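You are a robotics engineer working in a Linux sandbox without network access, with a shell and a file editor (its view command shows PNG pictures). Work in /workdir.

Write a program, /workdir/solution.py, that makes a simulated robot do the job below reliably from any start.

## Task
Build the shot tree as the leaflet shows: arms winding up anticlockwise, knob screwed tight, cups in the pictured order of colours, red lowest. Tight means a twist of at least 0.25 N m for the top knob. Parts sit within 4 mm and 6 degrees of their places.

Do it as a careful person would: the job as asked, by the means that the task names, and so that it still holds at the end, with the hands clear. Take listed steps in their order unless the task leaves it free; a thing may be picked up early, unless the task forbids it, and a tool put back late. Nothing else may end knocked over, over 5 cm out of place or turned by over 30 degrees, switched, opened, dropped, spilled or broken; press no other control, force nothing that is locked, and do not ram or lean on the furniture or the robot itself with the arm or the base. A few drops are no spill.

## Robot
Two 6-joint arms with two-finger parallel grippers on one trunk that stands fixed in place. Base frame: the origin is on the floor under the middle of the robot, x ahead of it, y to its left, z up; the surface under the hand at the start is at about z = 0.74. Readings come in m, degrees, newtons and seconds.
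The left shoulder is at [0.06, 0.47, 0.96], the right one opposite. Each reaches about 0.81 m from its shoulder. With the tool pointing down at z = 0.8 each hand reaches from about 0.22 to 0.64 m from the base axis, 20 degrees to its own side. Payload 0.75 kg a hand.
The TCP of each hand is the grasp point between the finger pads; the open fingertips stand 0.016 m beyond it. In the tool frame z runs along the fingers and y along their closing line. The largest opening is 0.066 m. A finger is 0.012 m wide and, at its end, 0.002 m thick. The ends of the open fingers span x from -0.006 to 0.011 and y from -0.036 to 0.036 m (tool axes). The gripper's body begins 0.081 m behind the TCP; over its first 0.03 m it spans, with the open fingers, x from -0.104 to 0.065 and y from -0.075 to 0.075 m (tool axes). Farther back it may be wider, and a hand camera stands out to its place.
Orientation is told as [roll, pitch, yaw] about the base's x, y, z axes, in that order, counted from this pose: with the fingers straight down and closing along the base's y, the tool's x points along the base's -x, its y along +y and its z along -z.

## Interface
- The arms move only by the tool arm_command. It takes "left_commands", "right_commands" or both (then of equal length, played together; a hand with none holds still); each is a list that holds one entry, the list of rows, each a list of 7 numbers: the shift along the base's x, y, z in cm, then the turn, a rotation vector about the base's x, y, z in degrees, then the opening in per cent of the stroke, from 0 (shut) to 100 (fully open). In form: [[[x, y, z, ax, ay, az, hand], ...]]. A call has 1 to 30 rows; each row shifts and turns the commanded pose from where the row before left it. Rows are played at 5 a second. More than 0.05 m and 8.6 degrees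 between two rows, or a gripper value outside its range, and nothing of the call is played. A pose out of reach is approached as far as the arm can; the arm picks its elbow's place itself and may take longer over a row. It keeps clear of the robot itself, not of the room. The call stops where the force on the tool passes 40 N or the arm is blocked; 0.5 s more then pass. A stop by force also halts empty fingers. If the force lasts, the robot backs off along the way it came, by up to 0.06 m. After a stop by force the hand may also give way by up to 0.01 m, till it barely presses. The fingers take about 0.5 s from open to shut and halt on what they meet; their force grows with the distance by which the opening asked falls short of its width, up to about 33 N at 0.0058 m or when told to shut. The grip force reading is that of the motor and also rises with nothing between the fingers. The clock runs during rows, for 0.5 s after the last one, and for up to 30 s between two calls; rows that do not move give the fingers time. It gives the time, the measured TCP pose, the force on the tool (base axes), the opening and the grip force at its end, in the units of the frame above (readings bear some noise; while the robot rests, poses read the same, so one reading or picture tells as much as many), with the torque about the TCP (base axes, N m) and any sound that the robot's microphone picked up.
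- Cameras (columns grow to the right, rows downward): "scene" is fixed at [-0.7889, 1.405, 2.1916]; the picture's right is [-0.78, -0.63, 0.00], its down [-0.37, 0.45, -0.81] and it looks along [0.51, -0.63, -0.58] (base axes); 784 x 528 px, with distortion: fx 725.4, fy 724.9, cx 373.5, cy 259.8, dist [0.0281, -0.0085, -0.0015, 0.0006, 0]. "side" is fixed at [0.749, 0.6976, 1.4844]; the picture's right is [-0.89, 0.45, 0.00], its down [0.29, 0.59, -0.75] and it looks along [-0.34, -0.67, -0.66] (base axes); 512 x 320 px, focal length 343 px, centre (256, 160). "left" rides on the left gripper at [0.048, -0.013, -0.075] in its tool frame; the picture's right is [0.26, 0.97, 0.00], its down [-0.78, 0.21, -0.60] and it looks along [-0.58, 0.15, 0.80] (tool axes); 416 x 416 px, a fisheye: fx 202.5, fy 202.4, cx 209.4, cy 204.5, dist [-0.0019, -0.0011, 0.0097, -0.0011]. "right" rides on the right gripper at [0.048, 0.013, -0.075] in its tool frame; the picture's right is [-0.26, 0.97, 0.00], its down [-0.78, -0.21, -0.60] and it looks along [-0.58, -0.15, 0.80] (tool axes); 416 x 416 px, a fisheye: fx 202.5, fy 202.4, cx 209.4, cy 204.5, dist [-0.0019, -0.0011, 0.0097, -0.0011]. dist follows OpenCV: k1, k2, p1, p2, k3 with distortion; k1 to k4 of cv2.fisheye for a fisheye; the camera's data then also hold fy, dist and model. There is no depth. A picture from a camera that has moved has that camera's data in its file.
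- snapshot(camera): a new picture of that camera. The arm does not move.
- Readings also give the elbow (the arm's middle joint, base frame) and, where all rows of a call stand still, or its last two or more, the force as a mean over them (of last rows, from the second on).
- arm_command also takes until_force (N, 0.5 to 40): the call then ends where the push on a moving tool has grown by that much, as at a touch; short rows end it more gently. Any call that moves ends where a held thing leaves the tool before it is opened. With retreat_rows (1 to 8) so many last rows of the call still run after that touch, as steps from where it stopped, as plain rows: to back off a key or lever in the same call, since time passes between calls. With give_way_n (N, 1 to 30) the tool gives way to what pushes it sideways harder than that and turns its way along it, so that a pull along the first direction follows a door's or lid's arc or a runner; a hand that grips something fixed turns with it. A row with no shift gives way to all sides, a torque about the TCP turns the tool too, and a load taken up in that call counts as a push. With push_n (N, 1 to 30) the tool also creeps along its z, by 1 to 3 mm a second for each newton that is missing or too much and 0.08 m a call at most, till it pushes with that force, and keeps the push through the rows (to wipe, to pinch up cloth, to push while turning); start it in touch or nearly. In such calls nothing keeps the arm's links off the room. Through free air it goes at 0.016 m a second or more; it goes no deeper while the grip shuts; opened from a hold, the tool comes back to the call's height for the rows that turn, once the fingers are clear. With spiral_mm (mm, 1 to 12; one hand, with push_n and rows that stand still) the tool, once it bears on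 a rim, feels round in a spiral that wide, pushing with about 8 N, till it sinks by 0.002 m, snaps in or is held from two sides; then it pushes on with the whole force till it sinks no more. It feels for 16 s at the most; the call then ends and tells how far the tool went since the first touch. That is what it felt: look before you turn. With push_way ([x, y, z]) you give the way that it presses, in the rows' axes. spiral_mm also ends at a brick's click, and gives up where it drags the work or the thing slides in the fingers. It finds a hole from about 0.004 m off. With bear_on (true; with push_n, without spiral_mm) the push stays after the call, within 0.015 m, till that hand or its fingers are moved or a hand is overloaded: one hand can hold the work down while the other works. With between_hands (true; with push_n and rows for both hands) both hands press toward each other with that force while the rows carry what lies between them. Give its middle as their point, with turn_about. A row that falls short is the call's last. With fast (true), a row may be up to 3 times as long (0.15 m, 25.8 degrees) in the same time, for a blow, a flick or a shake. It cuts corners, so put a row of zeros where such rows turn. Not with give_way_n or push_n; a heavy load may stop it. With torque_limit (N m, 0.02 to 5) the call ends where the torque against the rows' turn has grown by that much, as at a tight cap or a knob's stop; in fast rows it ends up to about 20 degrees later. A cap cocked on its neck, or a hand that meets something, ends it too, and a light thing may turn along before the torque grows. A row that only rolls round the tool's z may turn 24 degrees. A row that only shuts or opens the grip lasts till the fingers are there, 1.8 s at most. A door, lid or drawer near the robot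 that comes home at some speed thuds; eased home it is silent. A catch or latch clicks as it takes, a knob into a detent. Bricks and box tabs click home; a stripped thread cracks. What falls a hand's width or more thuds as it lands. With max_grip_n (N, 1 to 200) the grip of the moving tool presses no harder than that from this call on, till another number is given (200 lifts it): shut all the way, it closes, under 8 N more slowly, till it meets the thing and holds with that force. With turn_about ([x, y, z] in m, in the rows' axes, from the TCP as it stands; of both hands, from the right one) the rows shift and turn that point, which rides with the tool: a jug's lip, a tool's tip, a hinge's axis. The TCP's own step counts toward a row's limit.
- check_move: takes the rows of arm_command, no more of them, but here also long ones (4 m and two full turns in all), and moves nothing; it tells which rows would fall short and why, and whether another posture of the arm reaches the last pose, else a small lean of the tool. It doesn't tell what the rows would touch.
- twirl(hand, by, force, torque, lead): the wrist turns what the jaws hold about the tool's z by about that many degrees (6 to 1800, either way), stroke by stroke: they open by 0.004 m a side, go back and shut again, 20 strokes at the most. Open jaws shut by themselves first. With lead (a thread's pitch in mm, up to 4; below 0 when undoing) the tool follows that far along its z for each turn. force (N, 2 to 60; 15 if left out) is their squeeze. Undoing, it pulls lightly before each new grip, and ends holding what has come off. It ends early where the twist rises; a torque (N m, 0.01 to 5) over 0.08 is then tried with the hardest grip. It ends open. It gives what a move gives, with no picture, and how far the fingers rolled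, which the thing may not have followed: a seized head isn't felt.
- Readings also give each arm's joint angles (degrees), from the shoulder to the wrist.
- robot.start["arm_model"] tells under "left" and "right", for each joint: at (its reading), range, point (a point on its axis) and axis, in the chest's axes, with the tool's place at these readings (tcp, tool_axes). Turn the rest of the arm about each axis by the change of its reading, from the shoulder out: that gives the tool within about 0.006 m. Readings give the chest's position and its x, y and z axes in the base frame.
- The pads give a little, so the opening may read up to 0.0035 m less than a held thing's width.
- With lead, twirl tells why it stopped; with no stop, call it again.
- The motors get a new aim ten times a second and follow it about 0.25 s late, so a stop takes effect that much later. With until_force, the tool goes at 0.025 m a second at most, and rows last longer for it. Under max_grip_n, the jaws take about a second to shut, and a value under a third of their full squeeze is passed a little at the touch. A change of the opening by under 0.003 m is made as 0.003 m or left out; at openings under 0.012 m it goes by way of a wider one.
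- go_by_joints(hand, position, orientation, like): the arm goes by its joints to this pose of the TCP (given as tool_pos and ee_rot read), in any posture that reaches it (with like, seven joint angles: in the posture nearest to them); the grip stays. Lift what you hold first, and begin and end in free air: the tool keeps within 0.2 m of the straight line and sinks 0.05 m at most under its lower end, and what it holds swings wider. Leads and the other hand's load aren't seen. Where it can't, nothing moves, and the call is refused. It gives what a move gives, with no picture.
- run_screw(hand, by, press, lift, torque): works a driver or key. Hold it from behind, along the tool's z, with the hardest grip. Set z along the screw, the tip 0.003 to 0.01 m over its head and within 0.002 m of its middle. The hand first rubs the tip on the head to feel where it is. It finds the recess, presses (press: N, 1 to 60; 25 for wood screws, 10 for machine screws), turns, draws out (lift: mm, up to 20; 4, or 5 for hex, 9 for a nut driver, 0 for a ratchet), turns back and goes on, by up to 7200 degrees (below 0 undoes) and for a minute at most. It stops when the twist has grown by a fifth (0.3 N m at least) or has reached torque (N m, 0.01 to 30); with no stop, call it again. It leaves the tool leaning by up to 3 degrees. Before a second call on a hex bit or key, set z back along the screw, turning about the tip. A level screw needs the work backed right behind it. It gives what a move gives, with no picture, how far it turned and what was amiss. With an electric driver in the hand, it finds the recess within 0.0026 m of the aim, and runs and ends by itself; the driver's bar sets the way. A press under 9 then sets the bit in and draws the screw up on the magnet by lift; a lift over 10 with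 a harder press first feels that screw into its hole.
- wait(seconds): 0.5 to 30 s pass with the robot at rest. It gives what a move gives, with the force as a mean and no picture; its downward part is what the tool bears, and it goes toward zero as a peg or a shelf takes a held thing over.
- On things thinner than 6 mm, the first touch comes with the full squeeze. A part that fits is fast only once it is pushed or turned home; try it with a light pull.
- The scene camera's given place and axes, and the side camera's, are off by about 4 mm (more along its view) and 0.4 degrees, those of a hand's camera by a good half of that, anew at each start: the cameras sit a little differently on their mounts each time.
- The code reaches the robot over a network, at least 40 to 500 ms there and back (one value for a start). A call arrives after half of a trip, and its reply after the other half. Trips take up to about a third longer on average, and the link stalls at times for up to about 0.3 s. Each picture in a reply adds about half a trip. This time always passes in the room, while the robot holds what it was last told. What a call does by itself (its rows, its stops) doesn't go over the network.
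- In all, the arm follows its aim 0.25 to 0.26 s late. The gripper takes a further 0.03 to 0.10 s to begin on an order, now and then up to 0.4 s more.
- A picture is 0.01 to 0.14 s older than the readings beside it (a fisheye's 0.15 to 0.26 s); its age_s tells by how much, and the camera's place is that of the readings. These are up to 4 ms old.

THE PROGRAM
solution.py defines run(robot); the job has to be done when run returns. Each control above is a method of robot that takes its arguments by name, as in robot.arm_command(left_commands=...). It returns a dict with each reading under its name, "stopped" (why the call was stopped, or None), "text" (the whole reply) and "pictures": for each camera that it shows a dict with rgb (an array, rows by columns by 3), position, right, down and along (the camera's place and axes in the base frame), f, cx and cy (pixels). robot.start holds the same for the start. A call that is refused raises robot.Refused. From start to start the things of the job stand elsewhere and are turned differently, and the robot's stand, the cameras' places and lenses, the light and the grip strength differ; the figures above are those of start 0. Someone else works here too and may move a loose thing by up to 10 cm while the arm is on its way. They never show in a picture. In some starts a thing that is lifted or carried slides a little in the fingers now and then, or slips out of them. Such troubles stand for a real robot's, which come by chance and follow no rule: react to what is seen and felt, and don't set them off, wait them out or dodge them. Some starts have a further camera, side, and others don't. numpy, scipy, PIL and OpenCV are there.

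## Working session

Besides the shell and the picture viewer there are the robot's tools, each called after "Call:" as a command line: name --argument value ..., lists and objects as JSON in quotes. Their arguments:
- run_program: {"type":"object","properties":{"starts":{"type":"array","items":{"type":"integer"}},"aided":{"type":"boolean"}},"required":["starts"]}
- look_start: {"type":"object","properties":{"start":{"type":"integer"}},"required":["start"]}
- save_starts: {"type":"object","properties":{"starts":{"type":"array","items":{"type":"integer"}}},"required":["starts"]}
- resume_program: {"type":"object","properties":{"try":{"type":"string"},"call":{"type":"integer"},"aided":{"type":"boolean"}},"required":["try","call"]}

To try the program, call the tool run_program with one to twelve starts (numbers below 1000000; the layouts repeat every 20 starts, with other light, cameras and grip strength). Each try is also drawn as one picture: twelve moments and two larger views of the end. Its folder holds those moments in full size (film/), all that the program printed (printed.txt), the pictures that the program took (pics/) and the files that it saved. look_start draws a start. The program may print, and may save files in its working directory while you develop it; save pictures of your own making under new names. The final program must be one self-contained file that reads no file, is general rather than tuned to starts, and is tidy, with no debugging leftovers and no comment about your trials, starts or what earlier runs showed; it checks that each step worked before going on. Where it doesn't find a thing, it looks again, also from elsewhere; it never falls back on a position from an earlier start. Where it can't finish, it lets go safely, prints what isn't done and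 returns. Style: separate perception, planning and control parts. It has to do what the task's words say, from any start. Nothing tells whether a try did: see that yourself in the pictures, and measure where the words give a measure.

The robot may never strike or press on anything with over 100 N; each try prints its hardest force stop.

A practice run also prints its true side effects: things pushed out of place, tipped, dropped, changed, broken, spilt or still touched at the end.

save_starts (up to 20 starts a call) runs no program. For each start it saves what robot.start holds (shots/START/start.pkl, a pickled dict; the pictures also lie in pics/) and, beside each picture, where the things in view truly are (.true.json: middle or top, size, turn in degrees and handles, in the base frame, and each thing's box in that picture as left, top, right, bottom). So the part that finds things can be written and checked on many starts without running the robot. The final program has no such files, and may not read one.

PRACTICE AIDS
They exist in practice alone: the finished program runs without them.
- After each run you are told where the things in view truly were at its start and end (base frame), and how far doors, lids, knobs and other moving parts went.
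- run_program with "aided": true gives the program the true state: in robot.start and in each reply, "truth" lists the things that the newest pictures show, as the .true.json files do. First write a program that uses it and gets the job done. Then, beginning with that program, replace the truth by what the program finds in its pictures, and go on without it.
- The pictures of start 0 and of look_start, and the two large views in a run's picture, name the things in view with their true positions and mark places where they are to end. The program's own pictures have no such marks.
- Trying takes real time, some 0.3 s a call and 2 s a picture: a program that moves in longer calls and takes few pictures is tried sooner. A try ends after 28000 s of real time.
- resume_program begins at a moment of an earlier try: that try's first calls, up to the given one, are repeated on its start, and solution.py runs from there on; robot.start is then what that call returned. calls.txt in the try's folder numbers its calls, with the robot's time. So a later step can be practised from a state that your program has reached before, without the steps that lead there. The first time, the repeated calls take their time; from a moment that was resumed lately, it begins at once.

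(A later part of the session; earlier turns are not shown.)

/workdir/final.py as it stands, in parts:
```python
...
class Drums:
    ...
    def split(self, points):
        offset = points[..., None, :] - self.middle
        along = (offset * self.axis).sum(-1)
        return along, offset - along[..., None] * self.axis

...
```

Call:
run_program --starts '[1501,1504,1506,1507,1509,1511,1512,1515,1517,1518]'

```text
start 1501: the program ran to its end; ended at 1487 s after 746 calls; force stops 0; side effects: none; picture: runs/055_start1501/film.png
truly, at the start (base frame, m): tree arm middle [0.439, 0.368, 0.75], turned 107.0 degrees; red shot cup middle [0.437, -0.508, 0.768], turned -125.0 degrees; tree arm middle [0.415, -0.279, 0.75], turned 10.0 degrees; orange shot cup middle [0.632, 0.076, 0.768], turned -79.0 degrees; tree arm middle [0.48, 0.16, 0.75], turned -78.0 degrees; yellow shot cup middle [0.61, -0.382, 0.768], turned -159.0 degrees; tree arm middle [0.45, -0.169, 0.75], turned 162.0 degrees; green shot cup middle [0.372, 0.216, 0.768], turned -75.0 degrees; tree arm middle [0.633, -0.046, 0.75], turned -84.0 degrees; teal shot cup middle [0.347, -0.384, 0.768], turned -156.0 degrees; tree arm middle [0.537, -0.405, 0.75], turned -85.0 degrees; blue shot cup middle [0.322, 0.413, 0.768], turned -159.0 degrees; tree arm middle [0.3, 0.001, 0.75], turned -129.0 degrees; purple shot cup middle [0.292, -0.265, 0.768], turned -11.0 degrees; tree arm middle [0.608, -0.21, 0.75], turned -45.0 degrees; pink shot cup middle [0.631, 0.267, 0.768], turned -102.0 degrees
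truly, at the end (base frame, m): tree arm middle [0.503, 0.025, 0.889], turned 43.0 degrees; red shot cup middle [0.368, -0.008, 0.806], turned 114.0 degrees; tree arm middle [0.467, 0.041, 0.91], turned 89.0 degrees; orange shot cup middle [0.397, -0.079, 0.827], turned -51.0 degrees; tree arm middle [0.465, -0.062, 0.826], turned -91.0 degrees; yellow shot cup middle [0.465, -0.108, 0.848], turned -145.0 degrees; tree arm middle [0.414, -0.01, 0.784], turned 179.0 degrees; green shot cup middle [0.534, -0.079, 0.869], turned 119.0 degrees; tree arm middle [0.43, 0.027, 0.931], turned 134.0 degrees; teal shot cup middle [0.564, -0.011, 0.89], turned -157.0 degrees; tree arm middle [0.501, -0.047, 0.847], turned -46.0 degrees; blue shot cup middle [0.537, 0.057, 0.911], turned 94.0 degrees; tree arm middle [0.517, -0.011, 0.868], turned -1.0 degrees; purple shot cup middle [0.468, 0.089, 0.932], turned -87.0 degrees; tree arm middle [0.429, -0.046, 0.805], turned -136.0 degrees; pink shot cup middle [0.397, 0.06, 0.953], turned 137.0 degrees
Setback: the arm is not where it was
The shot tree is built.

start 1504: the program ran to its end; ended at 1809 s after 753 calls; force stops 0; side effects: none; picture: runs/055_start1504/film.png
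truly, at the start (base frame, m): tree arm middle [0.278, 0.239, 0.75], turned -96.0 degrees; red shot cup middle [0.297, -0.514, 0.768], turned -164.0 degrees; tree arm middle [0.266, -0.369, 0.75], turned -92.0 degrees; orange shot cup middle [0.595, 0.28, 0.768], turned 106.0 degrees; tree arm middle [0.265, -0.032, 0.75], turned 125.0 degrees; yellow shot cup middle [0.596, -0.437, 0.768], turned 35.0 degrees; tree arm middle [0.335, -0.242, 0.75], turned -88.0 degrees; green shot cup middle [0.377, 0.272, 0.768], turned 138.0 degrees; tree arm middle [0.382, 0.123, 0.75], turned -106.0 degrees; teal shot cup middle [0.557, -0.326, 0.768], turned -97.0 degrees; tree arm middle [0.453, -0.35, 0.75], turned -123.0 degrees; blue shot cup middle [0.677, 0.13, 0.768], turned -40.0 degrees; tree arm middle [0.498, 0.118, 0.75], turned -97.0 degrees; purple shot cup middle [0.573, -0.525, 0.768], turned 39.0 degrees; tree arm middle [0.405, -0.539, 0.75], turned -96.0 degrees; pink shot cup middle [0.346, 0.379, 0.768], turned 132.0 degrees
truly, at the end (base frame, m): tree arm middle [0.453, -0.025, 0.931], turned 42.0 degrees; red shot cup middle [0.415, 0.039, 0.806], turned 122.0 degrees; tree arm middle [0.364, -0.059, 0.826], turned 179.0 degrees; orange shot cup middle [0.347, 0.011, 0.827], turned -16.0 degrees; tree arm middle [0.45, -0.098, 0.889], turned -48.0 degrees; yellow shot cup middle [0.317, -0.058, 0.848], turned -75.0 degrees; tree arm middle [0.38, -0.023, 0.805], turned 134.0 degrees; green shot cup middle [0.343, -0.127, 0.869], turned 60.0 degrees; tree arm middle [0.415, -0.009, 0.784], turned 90.0 degrees; teal shot cup middle [0.411, -0.159, 0.89], turned -144.0 degrees; tree arm middle [0.467, -0.062, 0.91], turned -3.0 degrees; blue shot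 cup middle [0.481, -0.133, 0.911], turned -73.0 degrees; tree arm middle [0.414, -0.111, 0.868], turned -92.0 degrees; purple shot cup middle [0.514, -0.065, 0.932], turned 35.0 degrees; tree arm middle [0.378, -0.095, 0.847], turned -136.0 degrees; pink shot cup middle [0.488, 0.005, 0.953], turned 23.0 degrees
The shot tree is built.

start 1506: the program ran to its end; ended at 1456 s after 649 calls; force stops 0; side effects: none; picture: runs/055_start1506/film.png
truly, at the start (base frame, m): tree arm middle [0.365, 0.28, 0.75], turned -179.0 degrees; red shot cup middle [0.617, -0.356, 0.768], turned 123.0 degrees; tree arm middle [0.312, -0.252, 0.75], turned -67.0 degrees; orange shot cup middle [0.392, 0.383, 0.768], turned -112.0 degrees; tree arm middle [0.297, 0.035, 0.75], turned -132.0 degrees; yellow shot cup middle [0.491, -0.407, 0.768], turned 173.0 degrees; tree arm middle [0.414, -0.26, 0.75], turned 96.0 degrees; green shot cup middle [0.318, 0.388, 0.768], turned 67.0 degrees; tree arm middle [0.499, 0.169, 0.75], turned 78.0 degrees; teal shot cup middle [0.508, -0.215, 0.768], turned 9.0 degrees; tree arm middle [0.529, -0.285, 0.75], turned 1.0 degrees; blue shot cup middle [0.32, 0.169, 0.768], turned -136.0 degrees; tree arm middle [0.61, 0.14, 0.75], turned 76.0 degrees; purple shot cup middle [0.331, -0.383, 0.768], turned 116.0 degrees; tree arm middle [0.643, -0.106, 0.75], turned -111.0 degrees; pink shot cup middle [0.523, 0.373, 0.768], turned -130.0 degrees
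truly, at the end (base frame, m): tree arm middle [0.464, -0.061, 0.826], turned -91.0 degrees; red shot cup middle [0.367, -0.008, 0.806], turned 77.0 degrees; tree arm middle [0.466, 0.042, 0.91], turned 89.0 degrees; orange shot cup middle [0.395, -0.078, 0.827], turned 113.0 degrees; tree arm middle [0.517, -0.01, 0.868], turned -1.0 degrees; yellow shot cup middle [0.465, -0.107, 0.848], turned 126.0 degrees; tree arm middle [0.428, -0.046, 0.805], turned -135.0 degrees; green shot cup middle [0.534, -0.079, 0.869], turned 52.0 degrees; tree arm middle [0.414, -0.009, 0.784], turned 180.0 degrees; teal shot cup middle [0.564, -0.012, 0.89], turned 9.0 degrees; tree arm middle [0.501, -0.046, 0.847], turned -46.0 degrees; blue shot cup middle [0.536, 0.057, 0.911], turned 146.0 degrees; tree arm middle [0.502, 0.026, 0.889], turned 44.0 degrees; purple shot cup middle [0.469, 0.089, 0.932], turned 54.0 degrees; tree arm middle [0.43, 0.027, 0.931], turned 134.0 degrees; pink shot cup middle [0.397, 0.06, 0.953], turned 79.0 degrees
The shot tree is built.

start 1507: the program ran to its end; ended at 1547 s after 866 calls; force stops 0; side effects: none; picture: runs/055_start1507/film.png
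truly, at the start (base frame, m): tree arm middle [0.334, 0.055, 0.75], turned -87.0 degrees; red shot cup middle [0.474, -0.42, 0.768], turned -105.0 degrees; tree arm middle [0.315, -0.308, 0.75], turned -104.0 degrees; orange shot cup middle [0.638, 0.216, 0.768], turned -128.0 degrees; tree arm middle [0.507, 0.338, 0.75], turned 85.0 degrees; yellow shot cup middle [0.541, -0.515, 0.768], turned 73.0 degrees; tree arm middle [0.403, -0.301, 0.75], turned 89.0 degrees; green shot cup middle [0.683, 0.326, 0.768], turned -113.0 degrees; tree arm middle [0.481, 0.166, 0.75], turned 102.0 degrees; teal shot cup middle [0.306, -0.449, 0.768], turned -9.0 degrees; tree arm middle [0.676, -0.105, 0.75], turned 4.0 degrees; blue shot cup middle [0.642, 0.133, 0.768], turned 124.0 degrees; tree arm middle [0.546, 0.025, 0.75], turned 169.0 degrees; purple shot cup middle [0.387, -0.52, 0.768], turned -5.0 degrees; tree arm middle [0.51, -0.294, 0.75], turned -112.0 degrees; pink shot cup middle [0.383, 0.363, 0.768], turned -16.0 degrees
truly, at the end (base frame, m): tree arm middle [0.427, -0.148, 0.826], turned -142.0 degrees; red shot cup middle [0.407, -0.039, 0.806], turned 160.0 degrees; tree arm middle [0.462, -0.167, 0.847], turned -97.0 degrees; orange shot cup middle [0.371, -0.106, 0.827], turned -151.0 degrees; tree arm middle [0.519, -0.123, 0.889], turned -8.0 degrees; yellow shot cup middle [0.392, -0.176, 0.848], turned 7.0 degrees; tree arm middle [0.416, -0.11, 0.805], turned 174.0 degrees; green shot cup middle [0.456, -0.212, 0.869], turned -105.0 degrees; tree arm middle [0.509, -0.085, 0.91], turned 36.0 degrees; teal shot cup middle [0.529, -0.193, 0.89], turned -46.0 degrees; tree arm middle [0.499, -0.156, 0.868], turned -52.0 degrees; blue shot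 cup middle [0.565, -0.129, 0.911], turned 160.0 degrees; tree arm middle [0.476, -0.065, 0.931], turned 81.0 degrees; purple shot cup middle [0.548, -0.057, 0.932], turned -149.0 degrees; tree arm middle [0.436, -0.076, 0.784], turned 129.0 degrees; pink shot cup middle [0.483, -0.019, 0.953], turned -116.0 degrees
The shot tree is built.

start 1509: the program ran to its end; ended at 875 s after 412 calls; force stops 0; side effects: none; picture: runs/055_start1509/film.png
truly, at the start (base frame, m): tree arm middle [0.26, -0.119, 0.75], turned -114.0 degrees; red shot cup middle [0.392, -0.548, 0.768], turned -44.0 degrees; tree arm middle [0.272, -0.334, 0.75], turned -96.0 degrees; orange shot cup middle [0.501, 0.292, 0.768], turned -30.0 degrees; tree arm middle [0.316, 0.112, 0.75], turned 145.0 degrees; yellow shot cup middle [0.604, -0.429, 0.768], turned 47.0 degrees; tree arm middle [0.356, -0.231, 0.75], turned -93.0 degrees; green shot cup middle [0.311, 0.246, 0.768], turned -142.0 degrees; tree arm middle [0.428, 0.382, 0.75], turned -168.0 degrees; teal shot cup middle [0.499, -0.419, 0.768], turned -177.0 degrees; tree arm middle [0.547, -0.211, 0.75], turned 103.0 degrees; blue shot cup middle [0.555, 0.182, 0.768], turned 88.0 degrees; tree arm middle [0.662, 0.109, 0.75], turned -106.0 degrees; purple shot cup middle [0.43, -0.198, 0.768], turned -81.0 degrees; tree arm middle [0.612, -0.036, 0.75], turned -169.0 degrees; pink shot cup middle [0.296, 0.385, 0.768], turned -91.0 degrees
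truly, at the end (base frame, m): tree arm middle [0.379, -0.024, 0.805], turned 135.0 degrees; red shot cup middle [0.392, -0.548, 0.768], turned -44.0 degrees; tree arm middle [0.379, -0.097, 0.847], turned -134.0 degrees; orange shot cup middle [0.501, 0.292, 0.768], turned -30.0 degrees; tree arm middle [0.467, -0.06, 0.91], turned 0.0 degrees; yellow shot cup middle [0.604, -0.429, 0.768], turned 47.0 degrees; tree arm middle [0.415, -0.009, 0.784], turned 90.0 degrees; green shot cup middle [0.311, 0.246, 0.768], turned -142.0 degrees; tree arm middle [0.416, -0.111, 0.868], turned -90.0 degrees; teal shot cup middle [0.499, -0.419, 0.768], turned -177.0 degrees; tree arm middle [0.364, -0.061, 0.826], turned -180.0 degrees; blue shot cup middle [0.555, 0.182, 0.768], turned 88.0 degrees; tree arm middle [0.452, -0.024, 0.93], turned 45.0 degrees; purple shot cup middle [0.281, -0.451, 0.768], turned -81.0 degrees; tree arm middle [0.452, -0.096, 0.889], turned -45.0 degrees; pink shot cup middle [0.296, 0.385, 0.768], turned -91.0 degrees
Setback: the arm slipped out of the right hand
Setback: the knob slipped out of the left hand
Setback: no way to take the knob to its place
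Setback: no way to take the knob to its place
Setback: no way to take the knob to its place
Setback: no way to take the knob to its place
Setback: no way to take the knob to its place
Setback: no way to take the knob to its place
Setback: no way to take the knob to its place
Not done: knob on the stud, knob tight, red cup in its dish, orange cup in its dish, yellow cup in its dish, green cup in its dish, teal cup in its dish, blue cup in its dish, purple cup in its dish, pink cup in its dish

start 1511: the program ran to its end; ended at 1555 s after 780 calls; force stops 0; side effects: none; picture: runs/055_start1511/film.png
truly, at the start (base frame, m): tree arm middle [0.323, 0.012, 0.75], turned -91.0 degrees; red shot cup middle [0.652, -0.467, 0.768], turned 75.0 degrees; tree arm middle [0.328, -0.334, 0.75], turned -93.0 degrees; orange shot cup middle [0.386, 0.232, 0.768], turned 69.0 degrees; tree arm middle [0.362, -0.158, 0.75], turned 58.0 degrees; yellow shot cup middle [0.467, -0.527, 0.768], turned -163.0 degrees; tree arm middle [0.426, -0.328, 0.75], turned -92.0 degrees; green shot cup middle [0.528, 0.093, 0.768], turned 138.0 degrees; tree arm middle [0.671, -0.087, 0.75], turned -79.0 degrees; teal shot cup middle [0.583, -0.513, 0.768], turned 176.0 degrees; tree arm middle [0.527, -0.302, 0.75], turned 85.0 degrees; blue shot cup middle [0.393, 0.158, 0.768], turned -153.0 degrees; tree arm middle [0.655, 0.239, 0.75], turned -27.0 degrees; purple shot cup middle [0.375, -0.457, 0.768], turned 104.0 degrees; tree arm middle [0.62, -0.339, 0.75], turned -96.0 degrees; pink shot cup middle [0.479, 0.286, 0.768], turned 1.0 degrees
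truly, at the end (base frame, m): tree arm middle [0.514, -0.162, 0.847], turned -92.0 degrees; red shot cup middle [0.448, -0.038, 0.806], turned 14.0 degrees; tree arm middle [0.567, -0.113, 0.889], turned -3.0 degrees; orange shot cup middle [0.417, -0.109, 0.827], turned -63.0 degrees; tree arm middle [0.48, -0.073, 0.784], turned 133.0 degrees; yellow shot cup middle [0.444, -0.178, 0.848], turned 60.0 degrees; tree arm middle [0.478, -0.146, 0.826], turned -137.0 degrees; green shot cup middle [0.513, -0.208, 0.869], turned 150.0 degrees; tree arm middle [0.553, -0.076, 0.91], turned 42.0 degrees; teal shot cup middle [0.584, -0.182, 0.89], turned -141.0 degrees; tree arm middle [0.464, -0.109, 0.805], turned 178.0 degrees; blue shot cup middle [0.614, -0.114, 0.911], turned -140.0 degrees; tree arm middle [0.518, -0.059, 0.931], turned 87.0 degrees; purple shot cup middle [0.588, -0.044, 0.932], turned 70.0 degrees; tree arm middle [0.551, -0.148, 0.868], turned -47.0 degrees; pink shot cup middle [0.522, -0.013, 0.953], turned -90.0 degrees
The shot tree is built.

start 1512: the program ran to its end; ended at 1561 s after 793 calls; force stops 0; side effects: none; picture: runs/055_start1512/film.png
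truly, at the start (base frame, m): tree arm middle [0.303, 0.05, 0.75], turned 92.0 degrees; red shot cup middle [0.347, -0.274, 0.768], turned 132.0 degrees; tree arm middle [0.358, -0.426, 0.75], turned -117.0 degrees; orange shot cup middle [0.313, 0.208, 0.768], turned 49.0 degrees; tree arm middle [0.438, 0.029, 0.75], turned 178.0 degrees; yellow shot cup middle [0.572, -0.562, 0.768], turned -126.0 degrees; tree arm middle [0.646, -0.394, 0.75], turned 91.0 degrees; green shot cup middle [0.335, 0.323, 0.768], turned 150.0 degrees; tree arm middle [0.512, 0.165, 0.75], turned -42.0 degrees; teal shot cup middle [0.528, -0.452, 0.768], turned 119.0 degrees; tree arm middle [0.473, -0.294, 0.75], turned 93.0 degrees; blue shot cup middle [0.634, 0.019, 0.768], turned 143.0 degrees; tree arm middle [0.677, 0.146, 0.75], turned 30.0 degrees; purple shot cup middle [0.302, -0.542, 0.768], turned -9.0 degrees; tree arm middle [0.605, -0.217, 0.75], turned -106.0 degrees; pink shot cup middle [0.52, 0.354, 0.768], turned -170.0 degrees
truly, at the end (base frame, m): tree arm middle [0.428, -0.146, 0.826], turned -136.0 degrees; red shot cup middle [0.397, -0.039, 0.806], turned -3.0 degrees; tree arm middle [0.464, -0.162, 0.847], turned -91.0 degrees; orange shot cup middle [0.368, -0.109, 0.827], turned -45.0 degrees; tree arm middle [0.517, -0.112, 0.889], turned -2.0 degrees; yellow shot cup middle [0.396, -0.179, 0.848], turned -157.0 degrees; tree arm middle [0.501, -0.147, 0.868], turned -46.0 degrees; green shot cup middle [0.464, -0.207, 0.869], turned 165.0 degrees; tree arm middle [0.503, -0.075, 0.91], turned 43.0 degrees; teal shot cup middle [0.534, -0.181, 0.89], turned 118.0 degrees; tree arm middle [0.429, -0.073, 0.784], turned 134.0 degrees; blue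 shot cup middle [0.564, -0.113, 0.911], turned -175.0 degrees; tree arm middle [0.467, -0.059, 0.931], turned 87.0 degrees; purple shot cup middle [0.538, -0.044, 0.932], turned 152.0 degrees; tree arm middle [0.414, -0.109, 0.805], turned 179.0 degrees; pink shot cup middle [0.469, -0.011, 0.953], turned 119.0 degrees
Setback: the arm slipped out of the left hand
Setback: the arm slipped out of the right hand
Setback: the pink cup is not where it was
The shot tree is built.

start 1515: the program ran to its end; ended at 1510 s after 700 calls; force stops 0; side effects: none; picture: runs/055_start1515/film.png
truly, at the start (base frame, m): tree arm middle [0.316, 0.094, 0.75], turned -109.0 degrees; red shot cup middle [0.475, -0.398, 0.768], turned -171.0 degrees; tree arm middle [0.325, -0.19, 0.75], turned -97.0 degrees; orange shot cup middle [0.419, 0.41, 0.768], turned 86.0 degrees; tree arm middle [0.402, 0.201, 0.75], turned 87.0 degrees; yellow shot cup middle [0.573, -0.15, 0.768], turned 47.0 degrees; tree arm middle [0.412, -0.192, 0.75], turned -92.0 degrees; green shot cup middle [0.538, 0.323, 0.768], turned -154.0 degrees; tree arm middle [0.494, 0.168, 0.75], turned 80.0 degrees; teal shot cup middle [0.35, -0.441, 0.768], turned 44.0 degrees; tree arm middle [0.484, -0.236, 0.75], turned -90.0 degrees; blue shot cup middle [0.455, 0.317, 0.768], turned 163.0 degrees; tree arm middle [0.663, 0.274, 0.75], turned 100.0 degrees; purple shot cup middle [0.285, -0.367, 0.768], turned 78.0 degrees; tree arm middle [0.581, -0.335, 0.75], turned -68.0 degrees; pink shot cup middle [0.626, 0.063, 0.768], turned 59.0 degrees
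truly, at the end (base frame, m): tree arm middle [0.501, -0.059, 0.847], turned -54.0 degrees; red shot cup middle [0.374, -0.003, 0.806], turned 119.0 degrees; tree arm middle [0.429, -0.048, 0.805], turned -144.0 degrees; orange shot cup middle [0.391, -0.077, 0.827], turned 2.0 degrees; tree arm middle [0.521, -0.026, 0.868], turned -9.0 degrees; yellow shot cup middle [0.455, -0.113, 0.848], turned -37.0 degrees; tree arm middle [0.42, -0.009, 0.784], turned 171.0 degrees; green shot cup middle [0.529, -0.097, 0.869], turned -132.0 degrees; tree arm middle [0.512, 0.012, 0.889], turned 35.0 degrees; teal shot cup middle [0.568, -0.033, 0.89], turned 50.0 degrees; tree arm middle [0.462, -0.069, 0.826], turned -99.0 degrees; blue shot cup middle [0.551, 0.039, 0.911], turned 92.0 degrees; tree arm middle [0.441, 0.024, 0.931], turned 125.0 degrees; purple shot cup middle [0.487, 0.079, 0.932], turned -156.0 degrees; tree arm middle [0.479, 0.033, 0.91], turned 80.0 degrees; pink shot cup middle [0.415, 0.062, 0.953], turned 125.0 degrees
Setback: the arm is not where it was
The shot tree is built.

start 1517: the program ran to its end; ended at 1493 s after 743 calls; force stops 0; side effects: none; picture: runs/055_start1517/film.png
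truly, at the start (base frame, m): tree arm middle [0.304, 0.285, 0.75], turned -85.0 degrees; red shot cup middle [0.539, -0.325, 0.768], turned 71.0 degrees; tree arm middle [0.293, -0.219, 0.75], turned -84.0 degrees; orange shot cup middle [0.393, 0.364, 0.768], turned -179.0 degrees; tree arm middle [0.659, 0.076, 0.75], turned 20.0 degrees; yellow shot cup middle [0.287, -0.343, 0.768], turned 159.0 degrees; tree arm middle [0.421, -0.254, 0.75], turned -63.0 degrees; green shot cup middle [0.529, 0.421, 0.768], turned 132.0 degrees; tree arm middle [0.668, 0.251, 0.75], turned 91.0 degrees; teal shot cup middle [0.561, -0.413, 0.768], turned 106.0 degrees; tree arm middle [0.313, -0.032, 0.75], turned 60.0 degrees; blue shot cup middle [0.407, 0.163, 0.768], turned 104.0 degrees; tree arm middle [0.508, 0.222, 0.75], turned 112.0 degrees; purple shot cup middle [0.411, -0.388, 0.768], turned -138.0 degrees; tree arm middle [0.631, -0.162, 0.75], turned -101.0 degrees; pink shot cup middle [0.645, 0.398, 0.768], turned -107.0 degrees
truly, at the end (base frame, m): tree arm middle [0.465, -0.061, 0.868], turned -91.0 degrees; red shot cup middle [0.468, 0.089, 0.806], turned 161.0 degrees; tree arm middle [0.429, -0.046, 0.847], turned -136.0 degrees; orange shot cup middle [0.397, 0.06, 0.827], turned 10.0 degrees; tree arm middle [0.517, -0.011, 0.91], turned -2.0 degrees; yellow shot cup middle [0.368, -0.009, 0.848], turned 71.0 degrees; tree arm middle [0.414, -0.009, 0.826], turned 179.0 degrees; green shot cup middle [0.397, -0.078, 0.869], turned 36.0 degrees; tree arm middle [0.503, 0.026, 0.931], turned 43.0 degrees; teal shot cup middle [0.464, -0.108, 0.89], turned 60.0 degrees; tree arm middle [0.466, 0.042, 0.784], turned 89.0 degrees; blue shot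 cup middle [0.533, -0.08, 0.911], turned -124.0 degrees; tree arm middle [0.43, 0.027, 0.805], turned 134.0 degrees; purple shot cup middle [0.564, -0.012, 0.932], turned -140.0 degrees; tree arm middle [0.501, -0.047, 0.889], turned -47.0 degrees; pink shot cup middle [0.536, 0.056, 0.953], turned 177.0 degrees
Setback: the arm slipped out of the left hand
The shot tree is built.

start 1518: the program ran to its end; ended at 1527 s after 771 calls; force stops 0; side effects: none; picture: runs/055_start1518/film.png
truly, at the start (base frame, m): tree arm middle [0.304, -0.043, 0.75], turned -51.0 degrees; red shot cup middle [0.512, -0.455, 0.768], turned -22.0 degrees; tree arm middle [0.29, -0.349, 0.75], turned 116.0 degrees; orange shot cup middle [0.489, 0.311, 0.768], turned 125.0 degrees; tree arm middle [0.336, 0.083, 0.75], turned 170.0 degrees; yellow shot cup middle [0.518, -0.55, 0.768], turned -2.0 degrees; tree arm middle [0.409, -0.344, 0.75], turned -86.0 degrees; green shot cup middle [0.394, 0.301, 0.768], turned -41.0 degrees; tree arm middle [0.653, 0.078, 0.75], turned -4.0 degrees; teal shot cup middle [0.406, -0.226, 0.768], turned -178.0 degrees; tree arm middle [0.492, -0.303, 0.75], turned -91.0 degrees; blue shot cup middle [0.377, 0.202, 0.768], turned -42.0 degrees; tree arm middle [0.595, 0.226, 0.75], turned -58.0 degrees; purple shot cup middle [0.292, -0.486, 0.768], turned -156.0 degrees; tree arm middle [0.586, -0.376, 0.75], turned 86.0 degrees; pink shot cup middle [0.466, 0.209, 0.768], turned 78.0 degrees
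truly, at the end (base frame, m): tree arm middle [0.429, -0.073, 0.784], turned 134.0 degrees; red shot cup middle [0.396, -0.039, 0.806], turned -126.0 degrees; tree arm middle [0.501, -0.147, 0.868], turned -47.0 degrees; orange shot cup middle [0.367, -0.109, 0.827], turned 20.0 degrees; tree arm middle [0.517, -0.112, 0.889], turned -3.0 degrees; yellow shot cup middle [0.395, -0.178, 0.848], turned -139.0 degrees; tree arm middle [0.429, -0.146, 0.826], turned -136.0 degrees; green shot cup middle [0.465, -0.208, 0.869], turned -25.0 degrees; tree arm middle [0.503, -0.075, 0.91], turned 42.0 degrees; teal shot cup middle [0.534, -0.181, 0.89], turned 135.0 degrees; tree arm middle [0.414, -0.109, 0.805], turned 179.0 degrees; blue shot cup middle [0.564, -0.114, 0.911], turned -30.0 degrees; tree arm middle [0.468, -0.058, 0.931], turned 87.0 degrees; purple shot cup middle [0.539, -0.044, 0.932], turned 140.0 degrees; tree arm middle [0.464, -0.161, 0.847], turned -91.0 degrees; pink shot cup middle [0.471, -0.012, 0.953], turned 15.0 degrees
Setback: the arm slipped out of the right hand
The shot tree is built.
```

```bash
cd /workdir && cmp solution.py final.py && cmp final.py old/final_055.py && ls runs/055_start1509 && tail -30 runs/055_start1509/printed.txt && ls runs/055_start1509/pics | tail -30 && cat z1.py
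```

```text
calls.txt
film
film.png
pics
printed.txt
solution.py
Setback: the arm slipped out of the right hand
Setback: the knob slipped out of the left hand
Setback: no way to take the knob to its place
Setback: no way to take the knob to its place
Setback: no way to take the knob to its place
Setback: no way to take the knob to its place
Setback: no way to take the knob to its place
Setback: no way to take the knob to its place
Setback: no way to take the knob to its place
Not done: knob on the stud, knob tight, red cup in its dish, orange cup in its dish, yellow cup in its dish, green cup in its dish, teal cup in its dish, blue cup in its dish, purple cup in its dish, pink cup in its dish
422_left.json
422_left.png
424_left.json
424_left.png
426_left.json
426_left.png
428_left.json
428_left.png
432_left.json
432_left.png
434_left.json
434_left.png
436_left.json
436_left.png
439_left.json
439_left.png
441_left.json
441_left.png
443_left.json
443_left.png
447_left.json
447_left.png
449_left.json
449_left.png
451_left.json
451_left.png
453_left.json
453_left.png
457_left.json
457_left.png
import cv2,glob,numpy as np
tiles=[]
for s in range(1410,1420):
    fs=sorted(glob.glob(f'runs/050_start{s}/film/*'))
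    im=cv2.imread(fs[-1])
    hsv=cv2.cvtColor(im,cv2.COLOR_BGR2HSV)
    m=(hsv[...,1]>150)&(hsv[...,2]>90)
    ys,xs=np.nonzero(m); cx,cy=int(np.median(xs)),int(np.median(ys))+10
    t=cv2.getRectSubPix(im,(190,190),(cx,cy)); t=cv2.resize(t,(380,380),interpolation=cv2.INTER_CUBIC)
    cv2.putText(t,str(s),(5,20),0,0.7,(0,255,255),2); tiles.append(t)
cv2.imwrite('ends_050.png',np.vstack([np.hstack(tiles[:5]),np.hstack(tiles[5:])]))
```

View /workdir/runs/055_start1509/film.png

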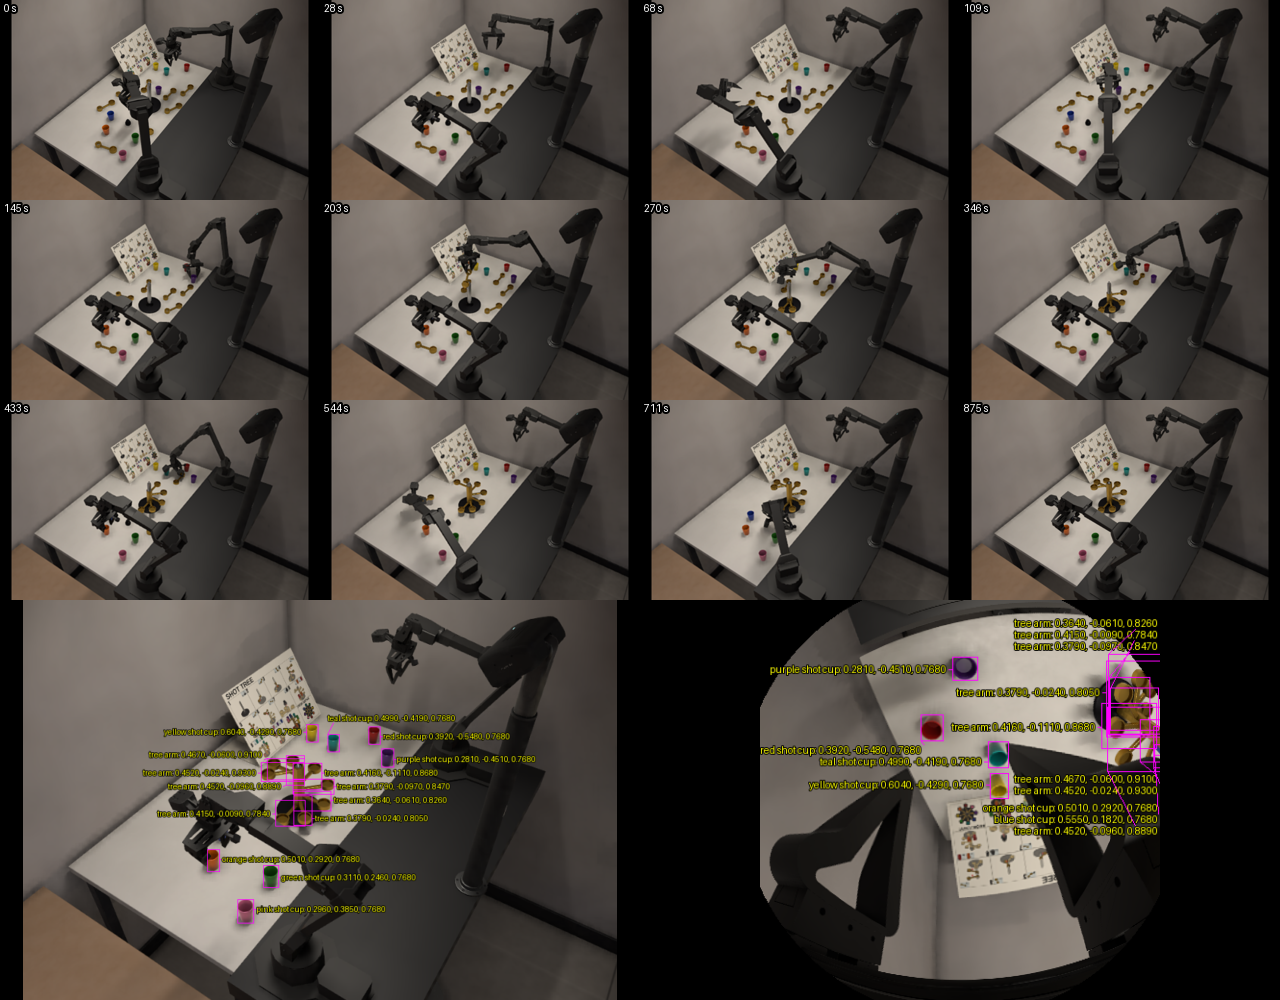

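```bash
cd /workdir && ls runs/055_start1509/pics | grep png | tail -50 | tr '\n' ' '; echo; tail -75 runs/055_start1509/calls.txt | cut -c1-200; python3 - <<'E'
import cv2,glob,numpy as np
fs=sorted(glob.glob('runs/055_start1509/pics/*_left.png'))[-30:]
tiles=[]
for f in fs:
    t=cv2.resize(cv2.imread(f),(300,300)); cv2.putText(t,f.split('/')[-1][:3],(5,20),0,0.7,(0,255,255),2); tiles.append(t)
cv2.imwrite('k1509.png',np.vstack([np.hstack(tiles[i:i+6]) for i in range(0,30,6)]))
E
```

```text
332_left.png 334_left.png 340_left.png 342_left.png 344_left.png 346_left.png 348_left.png 352_left.png 354_left.png 357_left.png 359_left.png 361_left.png 365_left.png 367_left.png 369_left.png 372_left.png 374_left.png 377_left.png 379_left.png 381_left.png 384_left.png 386_left.png 388_left.png 393_left.png 395_left.png 397_left.png 399_left.png 401_left.png 404_left.png 407_left.png 409_left.png 412_left.png 414_left.png 416_left.png 420_left.png 422_left.png 424_left.png 426_left.png 428_left.png 432_left.png 434_left.png 436_left.png 439_left.png 441_left.png 443_left.png 447_left.png 449_left.png 451_left.png 453_left.png 457_left.png 
338 700.5 s arm_command
339 700.6 s snapshot
340 702.0 s arm_command
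341 704.1 s arm_command
342 704.2 s snapshot
343 707.3 s arm_command
344 707.4 s snapshot
345 709.6 s arm_command
346 709.7 s snapshot
347 711.3 s arm_command
348 713.4 s arm_command
349 715.5 s arm_command
350 715.7 s snapshot
351 718.9 s arm_command
352 719.0 s snapshot
353 722.7 s arm_command
354 722.8 s snapshot
355 727.2 s arm_command
356 727.3 s snapshot
357 733.4 s arm_command
358 733.5 s snapshot
359 740.4 s arm_command
360 744.8 s arm_command
361 745.0 s snapshot
362 750.4 s arm_command
363 750.5 s snapshot
364 752.8 s arm_command
365 752.9 s snapshot
366 754.3 s arm_command
367 756.4 s arm_command
368 756.5 s snapshot
369 760.7 s arm_command
370 760.9 s snapshot
371 763.1 s arm_command
372 763.2 s snapshot
373 764.8 s arm_command
374 766.1 s arm_command
375 768.1 s arm_command
376 768.3 s snapshot
377 771.5 s arm_command
378 771.7 s snapshot
379 777.6 s arm_command
380 777.8 s snapshot
381 781.0 s arm_command
382 781.1 s snapshot
383 786.9 s arm_command
384 787.0 s snapshot
385 793.9 s arm_command
386 798.3 s arm_command
387 798.5 s snapshot
388 803.3 s arm_command
389 803.4 s snapshot
390 805.6 s arm_command
391 805.8 s snapshot
392 807.1 s arm_command
393 809.2 s arm_command
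394 809.4 s snapshot
395 812.6 s arm_command
396 812.7 s snapshot
397 814.9 s arm_command
398 815.1 s snapshot
399 816.7 s arm_command
400 817.9 s arm_command
401 820.0 s arm_command
402 820.1 s snapshot
403 823.3 s arm_command
404 823.5 s snapshot
405 827.0 s arm_command
406 827.2 s snapshot
407 832.0 s arm_command
408 832.1 s snapshot
409 839.0 s arm_command
410 839.8 s arm_command
411 840.0 s snapshot
412 875.1 s arm_command
```

View /workdir/k1509.png

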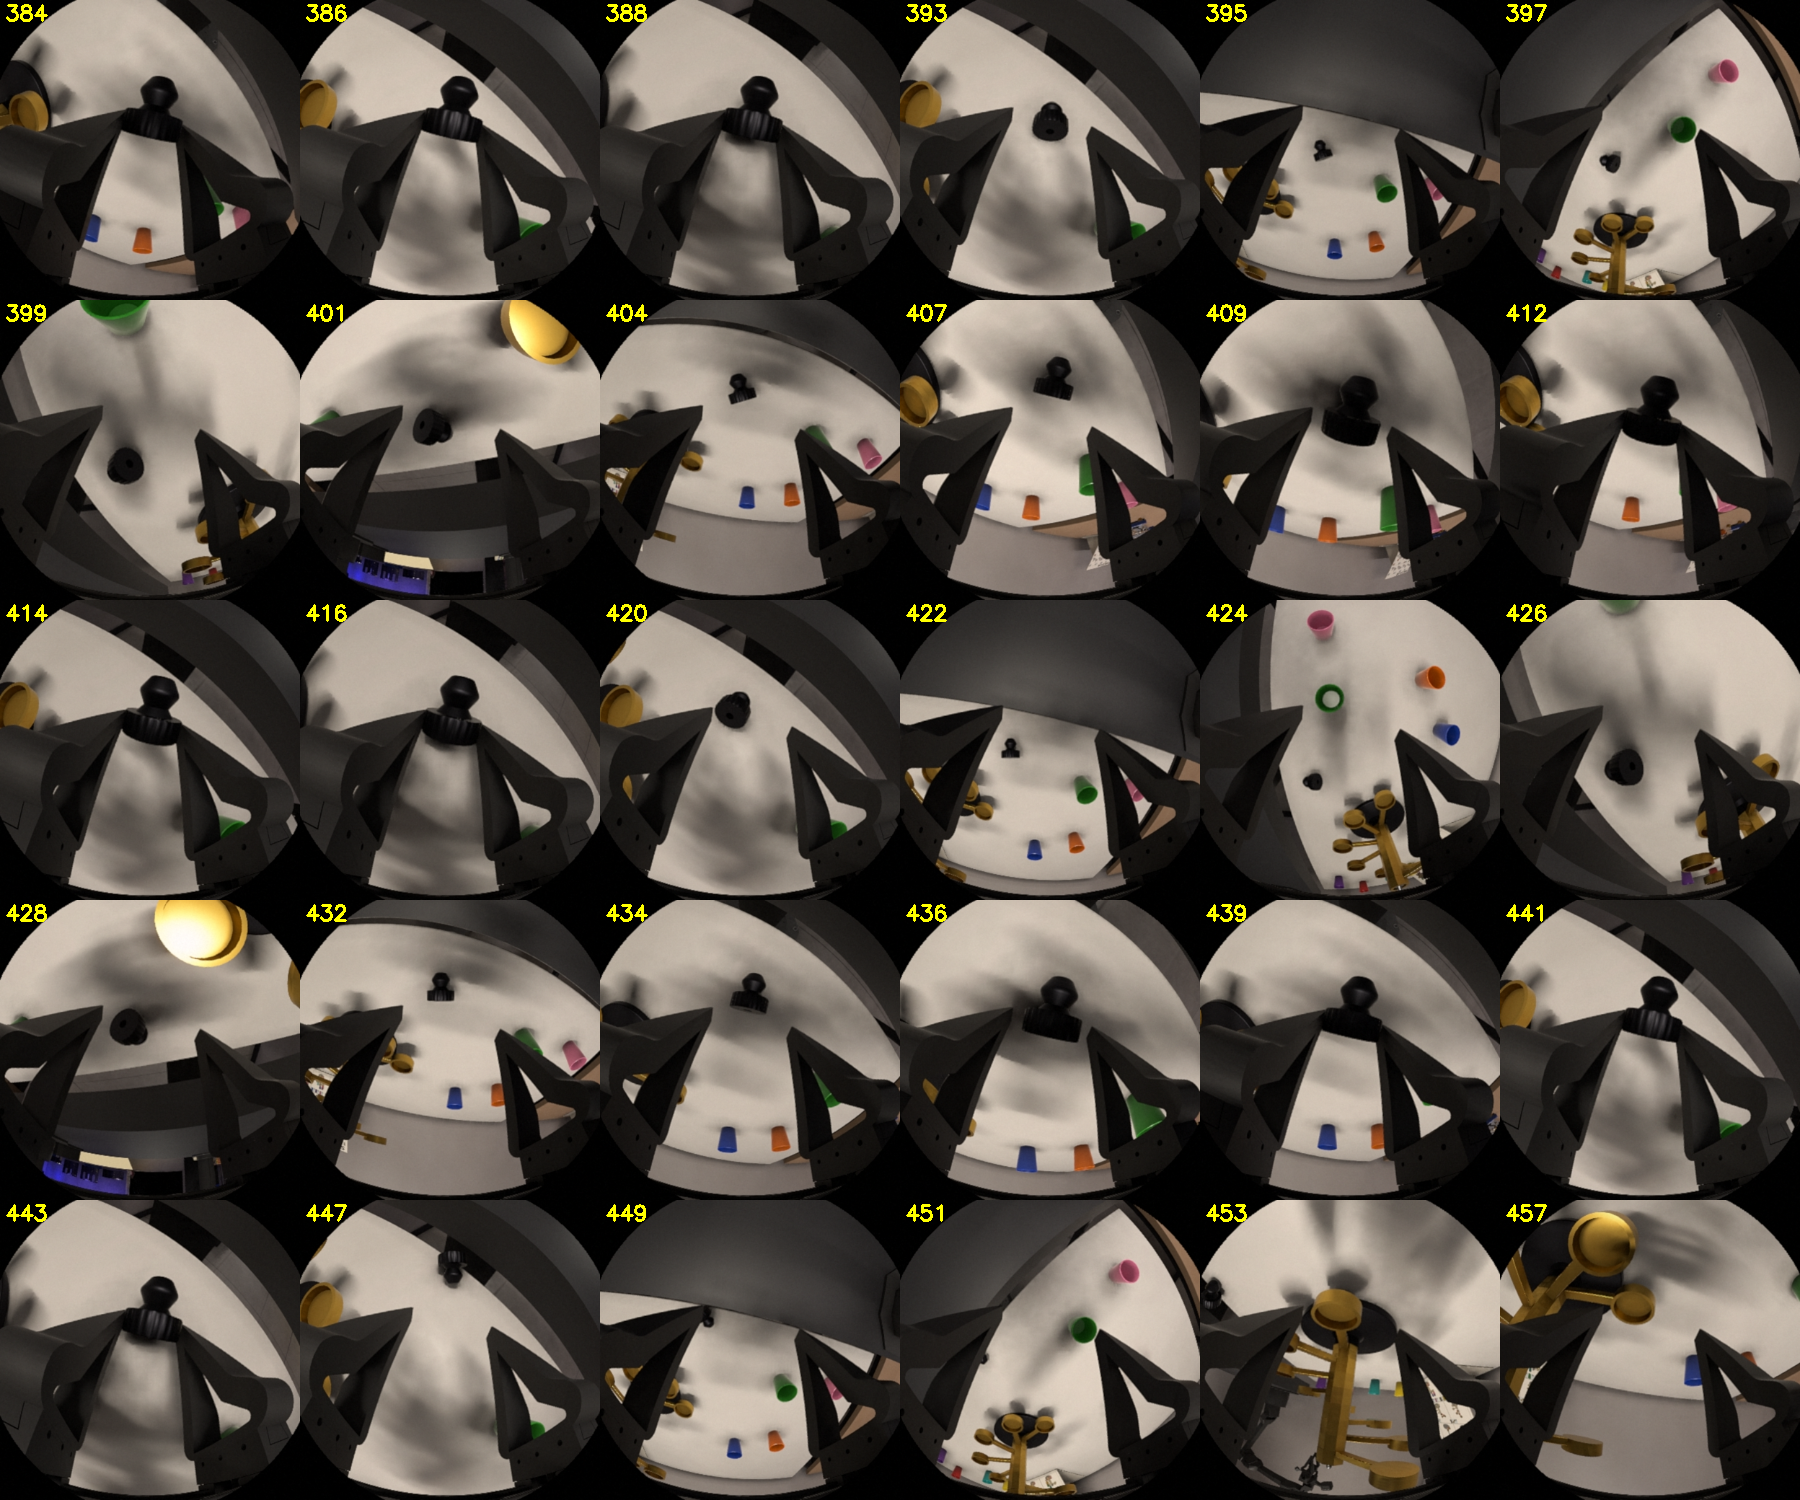

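```bash
cd /workdir && grep -n "def \|^class " src/e_*.py src/f_job.py src/d_*.py | cut -c1-150; ls src; python3 - <<'E'
import cv2,glob,numpy as np
fs=sorted(glob.glob('runs/055_start1509/pics/*_left.png'))[-60:-30]
tiles=[]
for f in fs:
    t=cv2.resize(cv2.imread(f),(300,300)); cv2.putText(t,f.split('/')[-1][:3],(5,20),0,0.7,(0,255,255),2); tiles.append(t)
cv2.imwrite('k1509b.png',np.vstack([np.hstack(tiles[i:i+6]) for i in range(0,30,6)]))
E
```

```text
src/e_handling.py:12:class Hands:
src/e_handling.py:15:    def __init__(self, robot):
src/e_handling.py:24:    def held(self, side):
src/e_handling.py:27:    def load(self, side):
src/e_handling.py:32:    def picture(self, side):
src/e_handling.py:36:    def look(self, side):
src/e_handling.py:44:    def check_tree(self):
src/e_handling.py:52:    def arrived(self, side):
src/e_handling.py:64:    def travel(self, side, q, opening=None):
src/e_handling.py:74:    def trace_path(self, side, tools, **options):
src/e_handling.py:84:    def glide(self, side, T, pace=0.012, turn_pace=4 * DEG, **options):
src/e_handling.py:90:    def tool_for(self, body, T):
src/e_handling.py:93:    def align(self, side, aim, tolerance, tries=4):
src/e_handling.py:108:    def rise(self, side, height=LIFT):
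src/e_handling.py:111:    def rise_if_free(self, side, height=LIFT):
src/e_handling.py:119:    def reach(self, body, side, grasp, lift=LIFT, place=None):
src/e_handling.py:124:        def aim():
src/e_handling.py:144:    def pick(self, body, side, grasp):
src/e_handling.py:159:    def look_at_load(self, side):
src/e_handling.py:164:    def carry(self, body, side, T):
src/e_handling.py:173:    def carry_to_tree(self, body, side, T):
src/e_handling.py:179:    def set_down(self, body, side, tool):
src/e_handling.py:188:    def let_go(self, body, side, local, doubt, holder=None):
src/e_handling.py:194:    def put_down(self, body, side, T):
src/e_handling.py:208:    def shift(self, body, leg):
src/e_handling.py:213:    def tug(self, body, move):
src/e_handling.py:230:    def bring(self, body, grasps, goal):
src/e_handling.py:246:    def view_from_above(self, point, distance, steepness, count):
src/e_handling.py:256:    def look_around(self, point):
src/e_handling.py:264:    def search(self, body):
src/e_handling.py:281:    def find_lost(self):
src/e_handling.py:287:    def free_hands(self):
src/e_handling.py:303:    def withdraw(self):
src/f_job.py:23:class Job:
src/f_job.py:24:    def __init__(self, robot):
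src/f_job.py:32:    def on_post(self, height, yaw=0.0):
src/f_job.py:35:    def in_tree(self, body):
src/f_job.py:38:    def jolted(self, shift, turn):
src/f_job.py:46:    def survey(self):
src/f_job.py:87:    def sight_post(self):
src/f_job.py:99:    def find_tree(self):
src/f_job.py:110:    def recover(self):
src/f_job.py:122:    def task_for(self, body):
src/f_job.py:134:    def remoteness(self, body):
src/f_job.py:139:    def roofed(self, body, level):
src/f_job.py:145:    def clear_away(self, body):
src/f_job.py:153:    def uncover(self, body):
src/f_job.py:164:    def make_room(self):
src/f_job.py:172:    def fetch(self, body):
src/f_job.py:176:    def slip_on(self, body, side, yaw, entry):
src/f_job.py:181:        def aim(height, off=np.eye(4)):
src/f_job.py:207:    def mount_arm(self):
src/f_job.py:209:        def effort(arm):
src/f_job.py:227:    def lower(self, arm, side, level):
src/f_job.py:232:        def aim(height):
src/f_job.py:263:    def straighten(self, level):
src/f_job.py:271:        def place():
src/f_job.py:290:    def start_knob(self):
src/f_job.py:299:    def screw_knob(self):
src/f_job.py:307:        def aim(turn=0.0, press=0.0):
src/f_job.py:346:    def tighten(self, side, aim, arc):
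src/f_job.py:363:    def in_dish(self, level):
src/f_job.py:367:    def off_floor(self, level):
src/f_job.py:372:    def is_set(self, level):
src/f_job.py:377:    def set_cup(self, level):
src/f_job.py:382:        def aim(height):
src/f_job.py:407:    def to_do(self):
src/f_job.py:417:    def inspect(self):
src/f_job.py:423:    def build(self):
src/f_job.py:442:def run(robot):
src/d_control.py:15:def tool_reading(side, reply):
src/d_control.py:20:def last_ways(start, path):
src/d_control.py:30:class Limb:
src/d_control.py:33:    def __init__(self, robot, side):
src/d_control.py:40:    def take(self, reply):
src/d_control.py:47:    def twist(self):
src/d_control.py:52:    def sag(self, q):
src/d_control.py:55:    def play(self, commands, openings=None, **options):
src/d_control.py:74:    def follow(self, path, openings=None, touching=False, ways=None, **options):
src/d_control.py:91:    def travel(self, waypoints, opening=None):
src/d_control.py:104:    def grip(self, opening, squeeze=None):
a_geometry.py
b_perception.py
c_planning.py
d_control.py
e_handling.py
f_job.py
```

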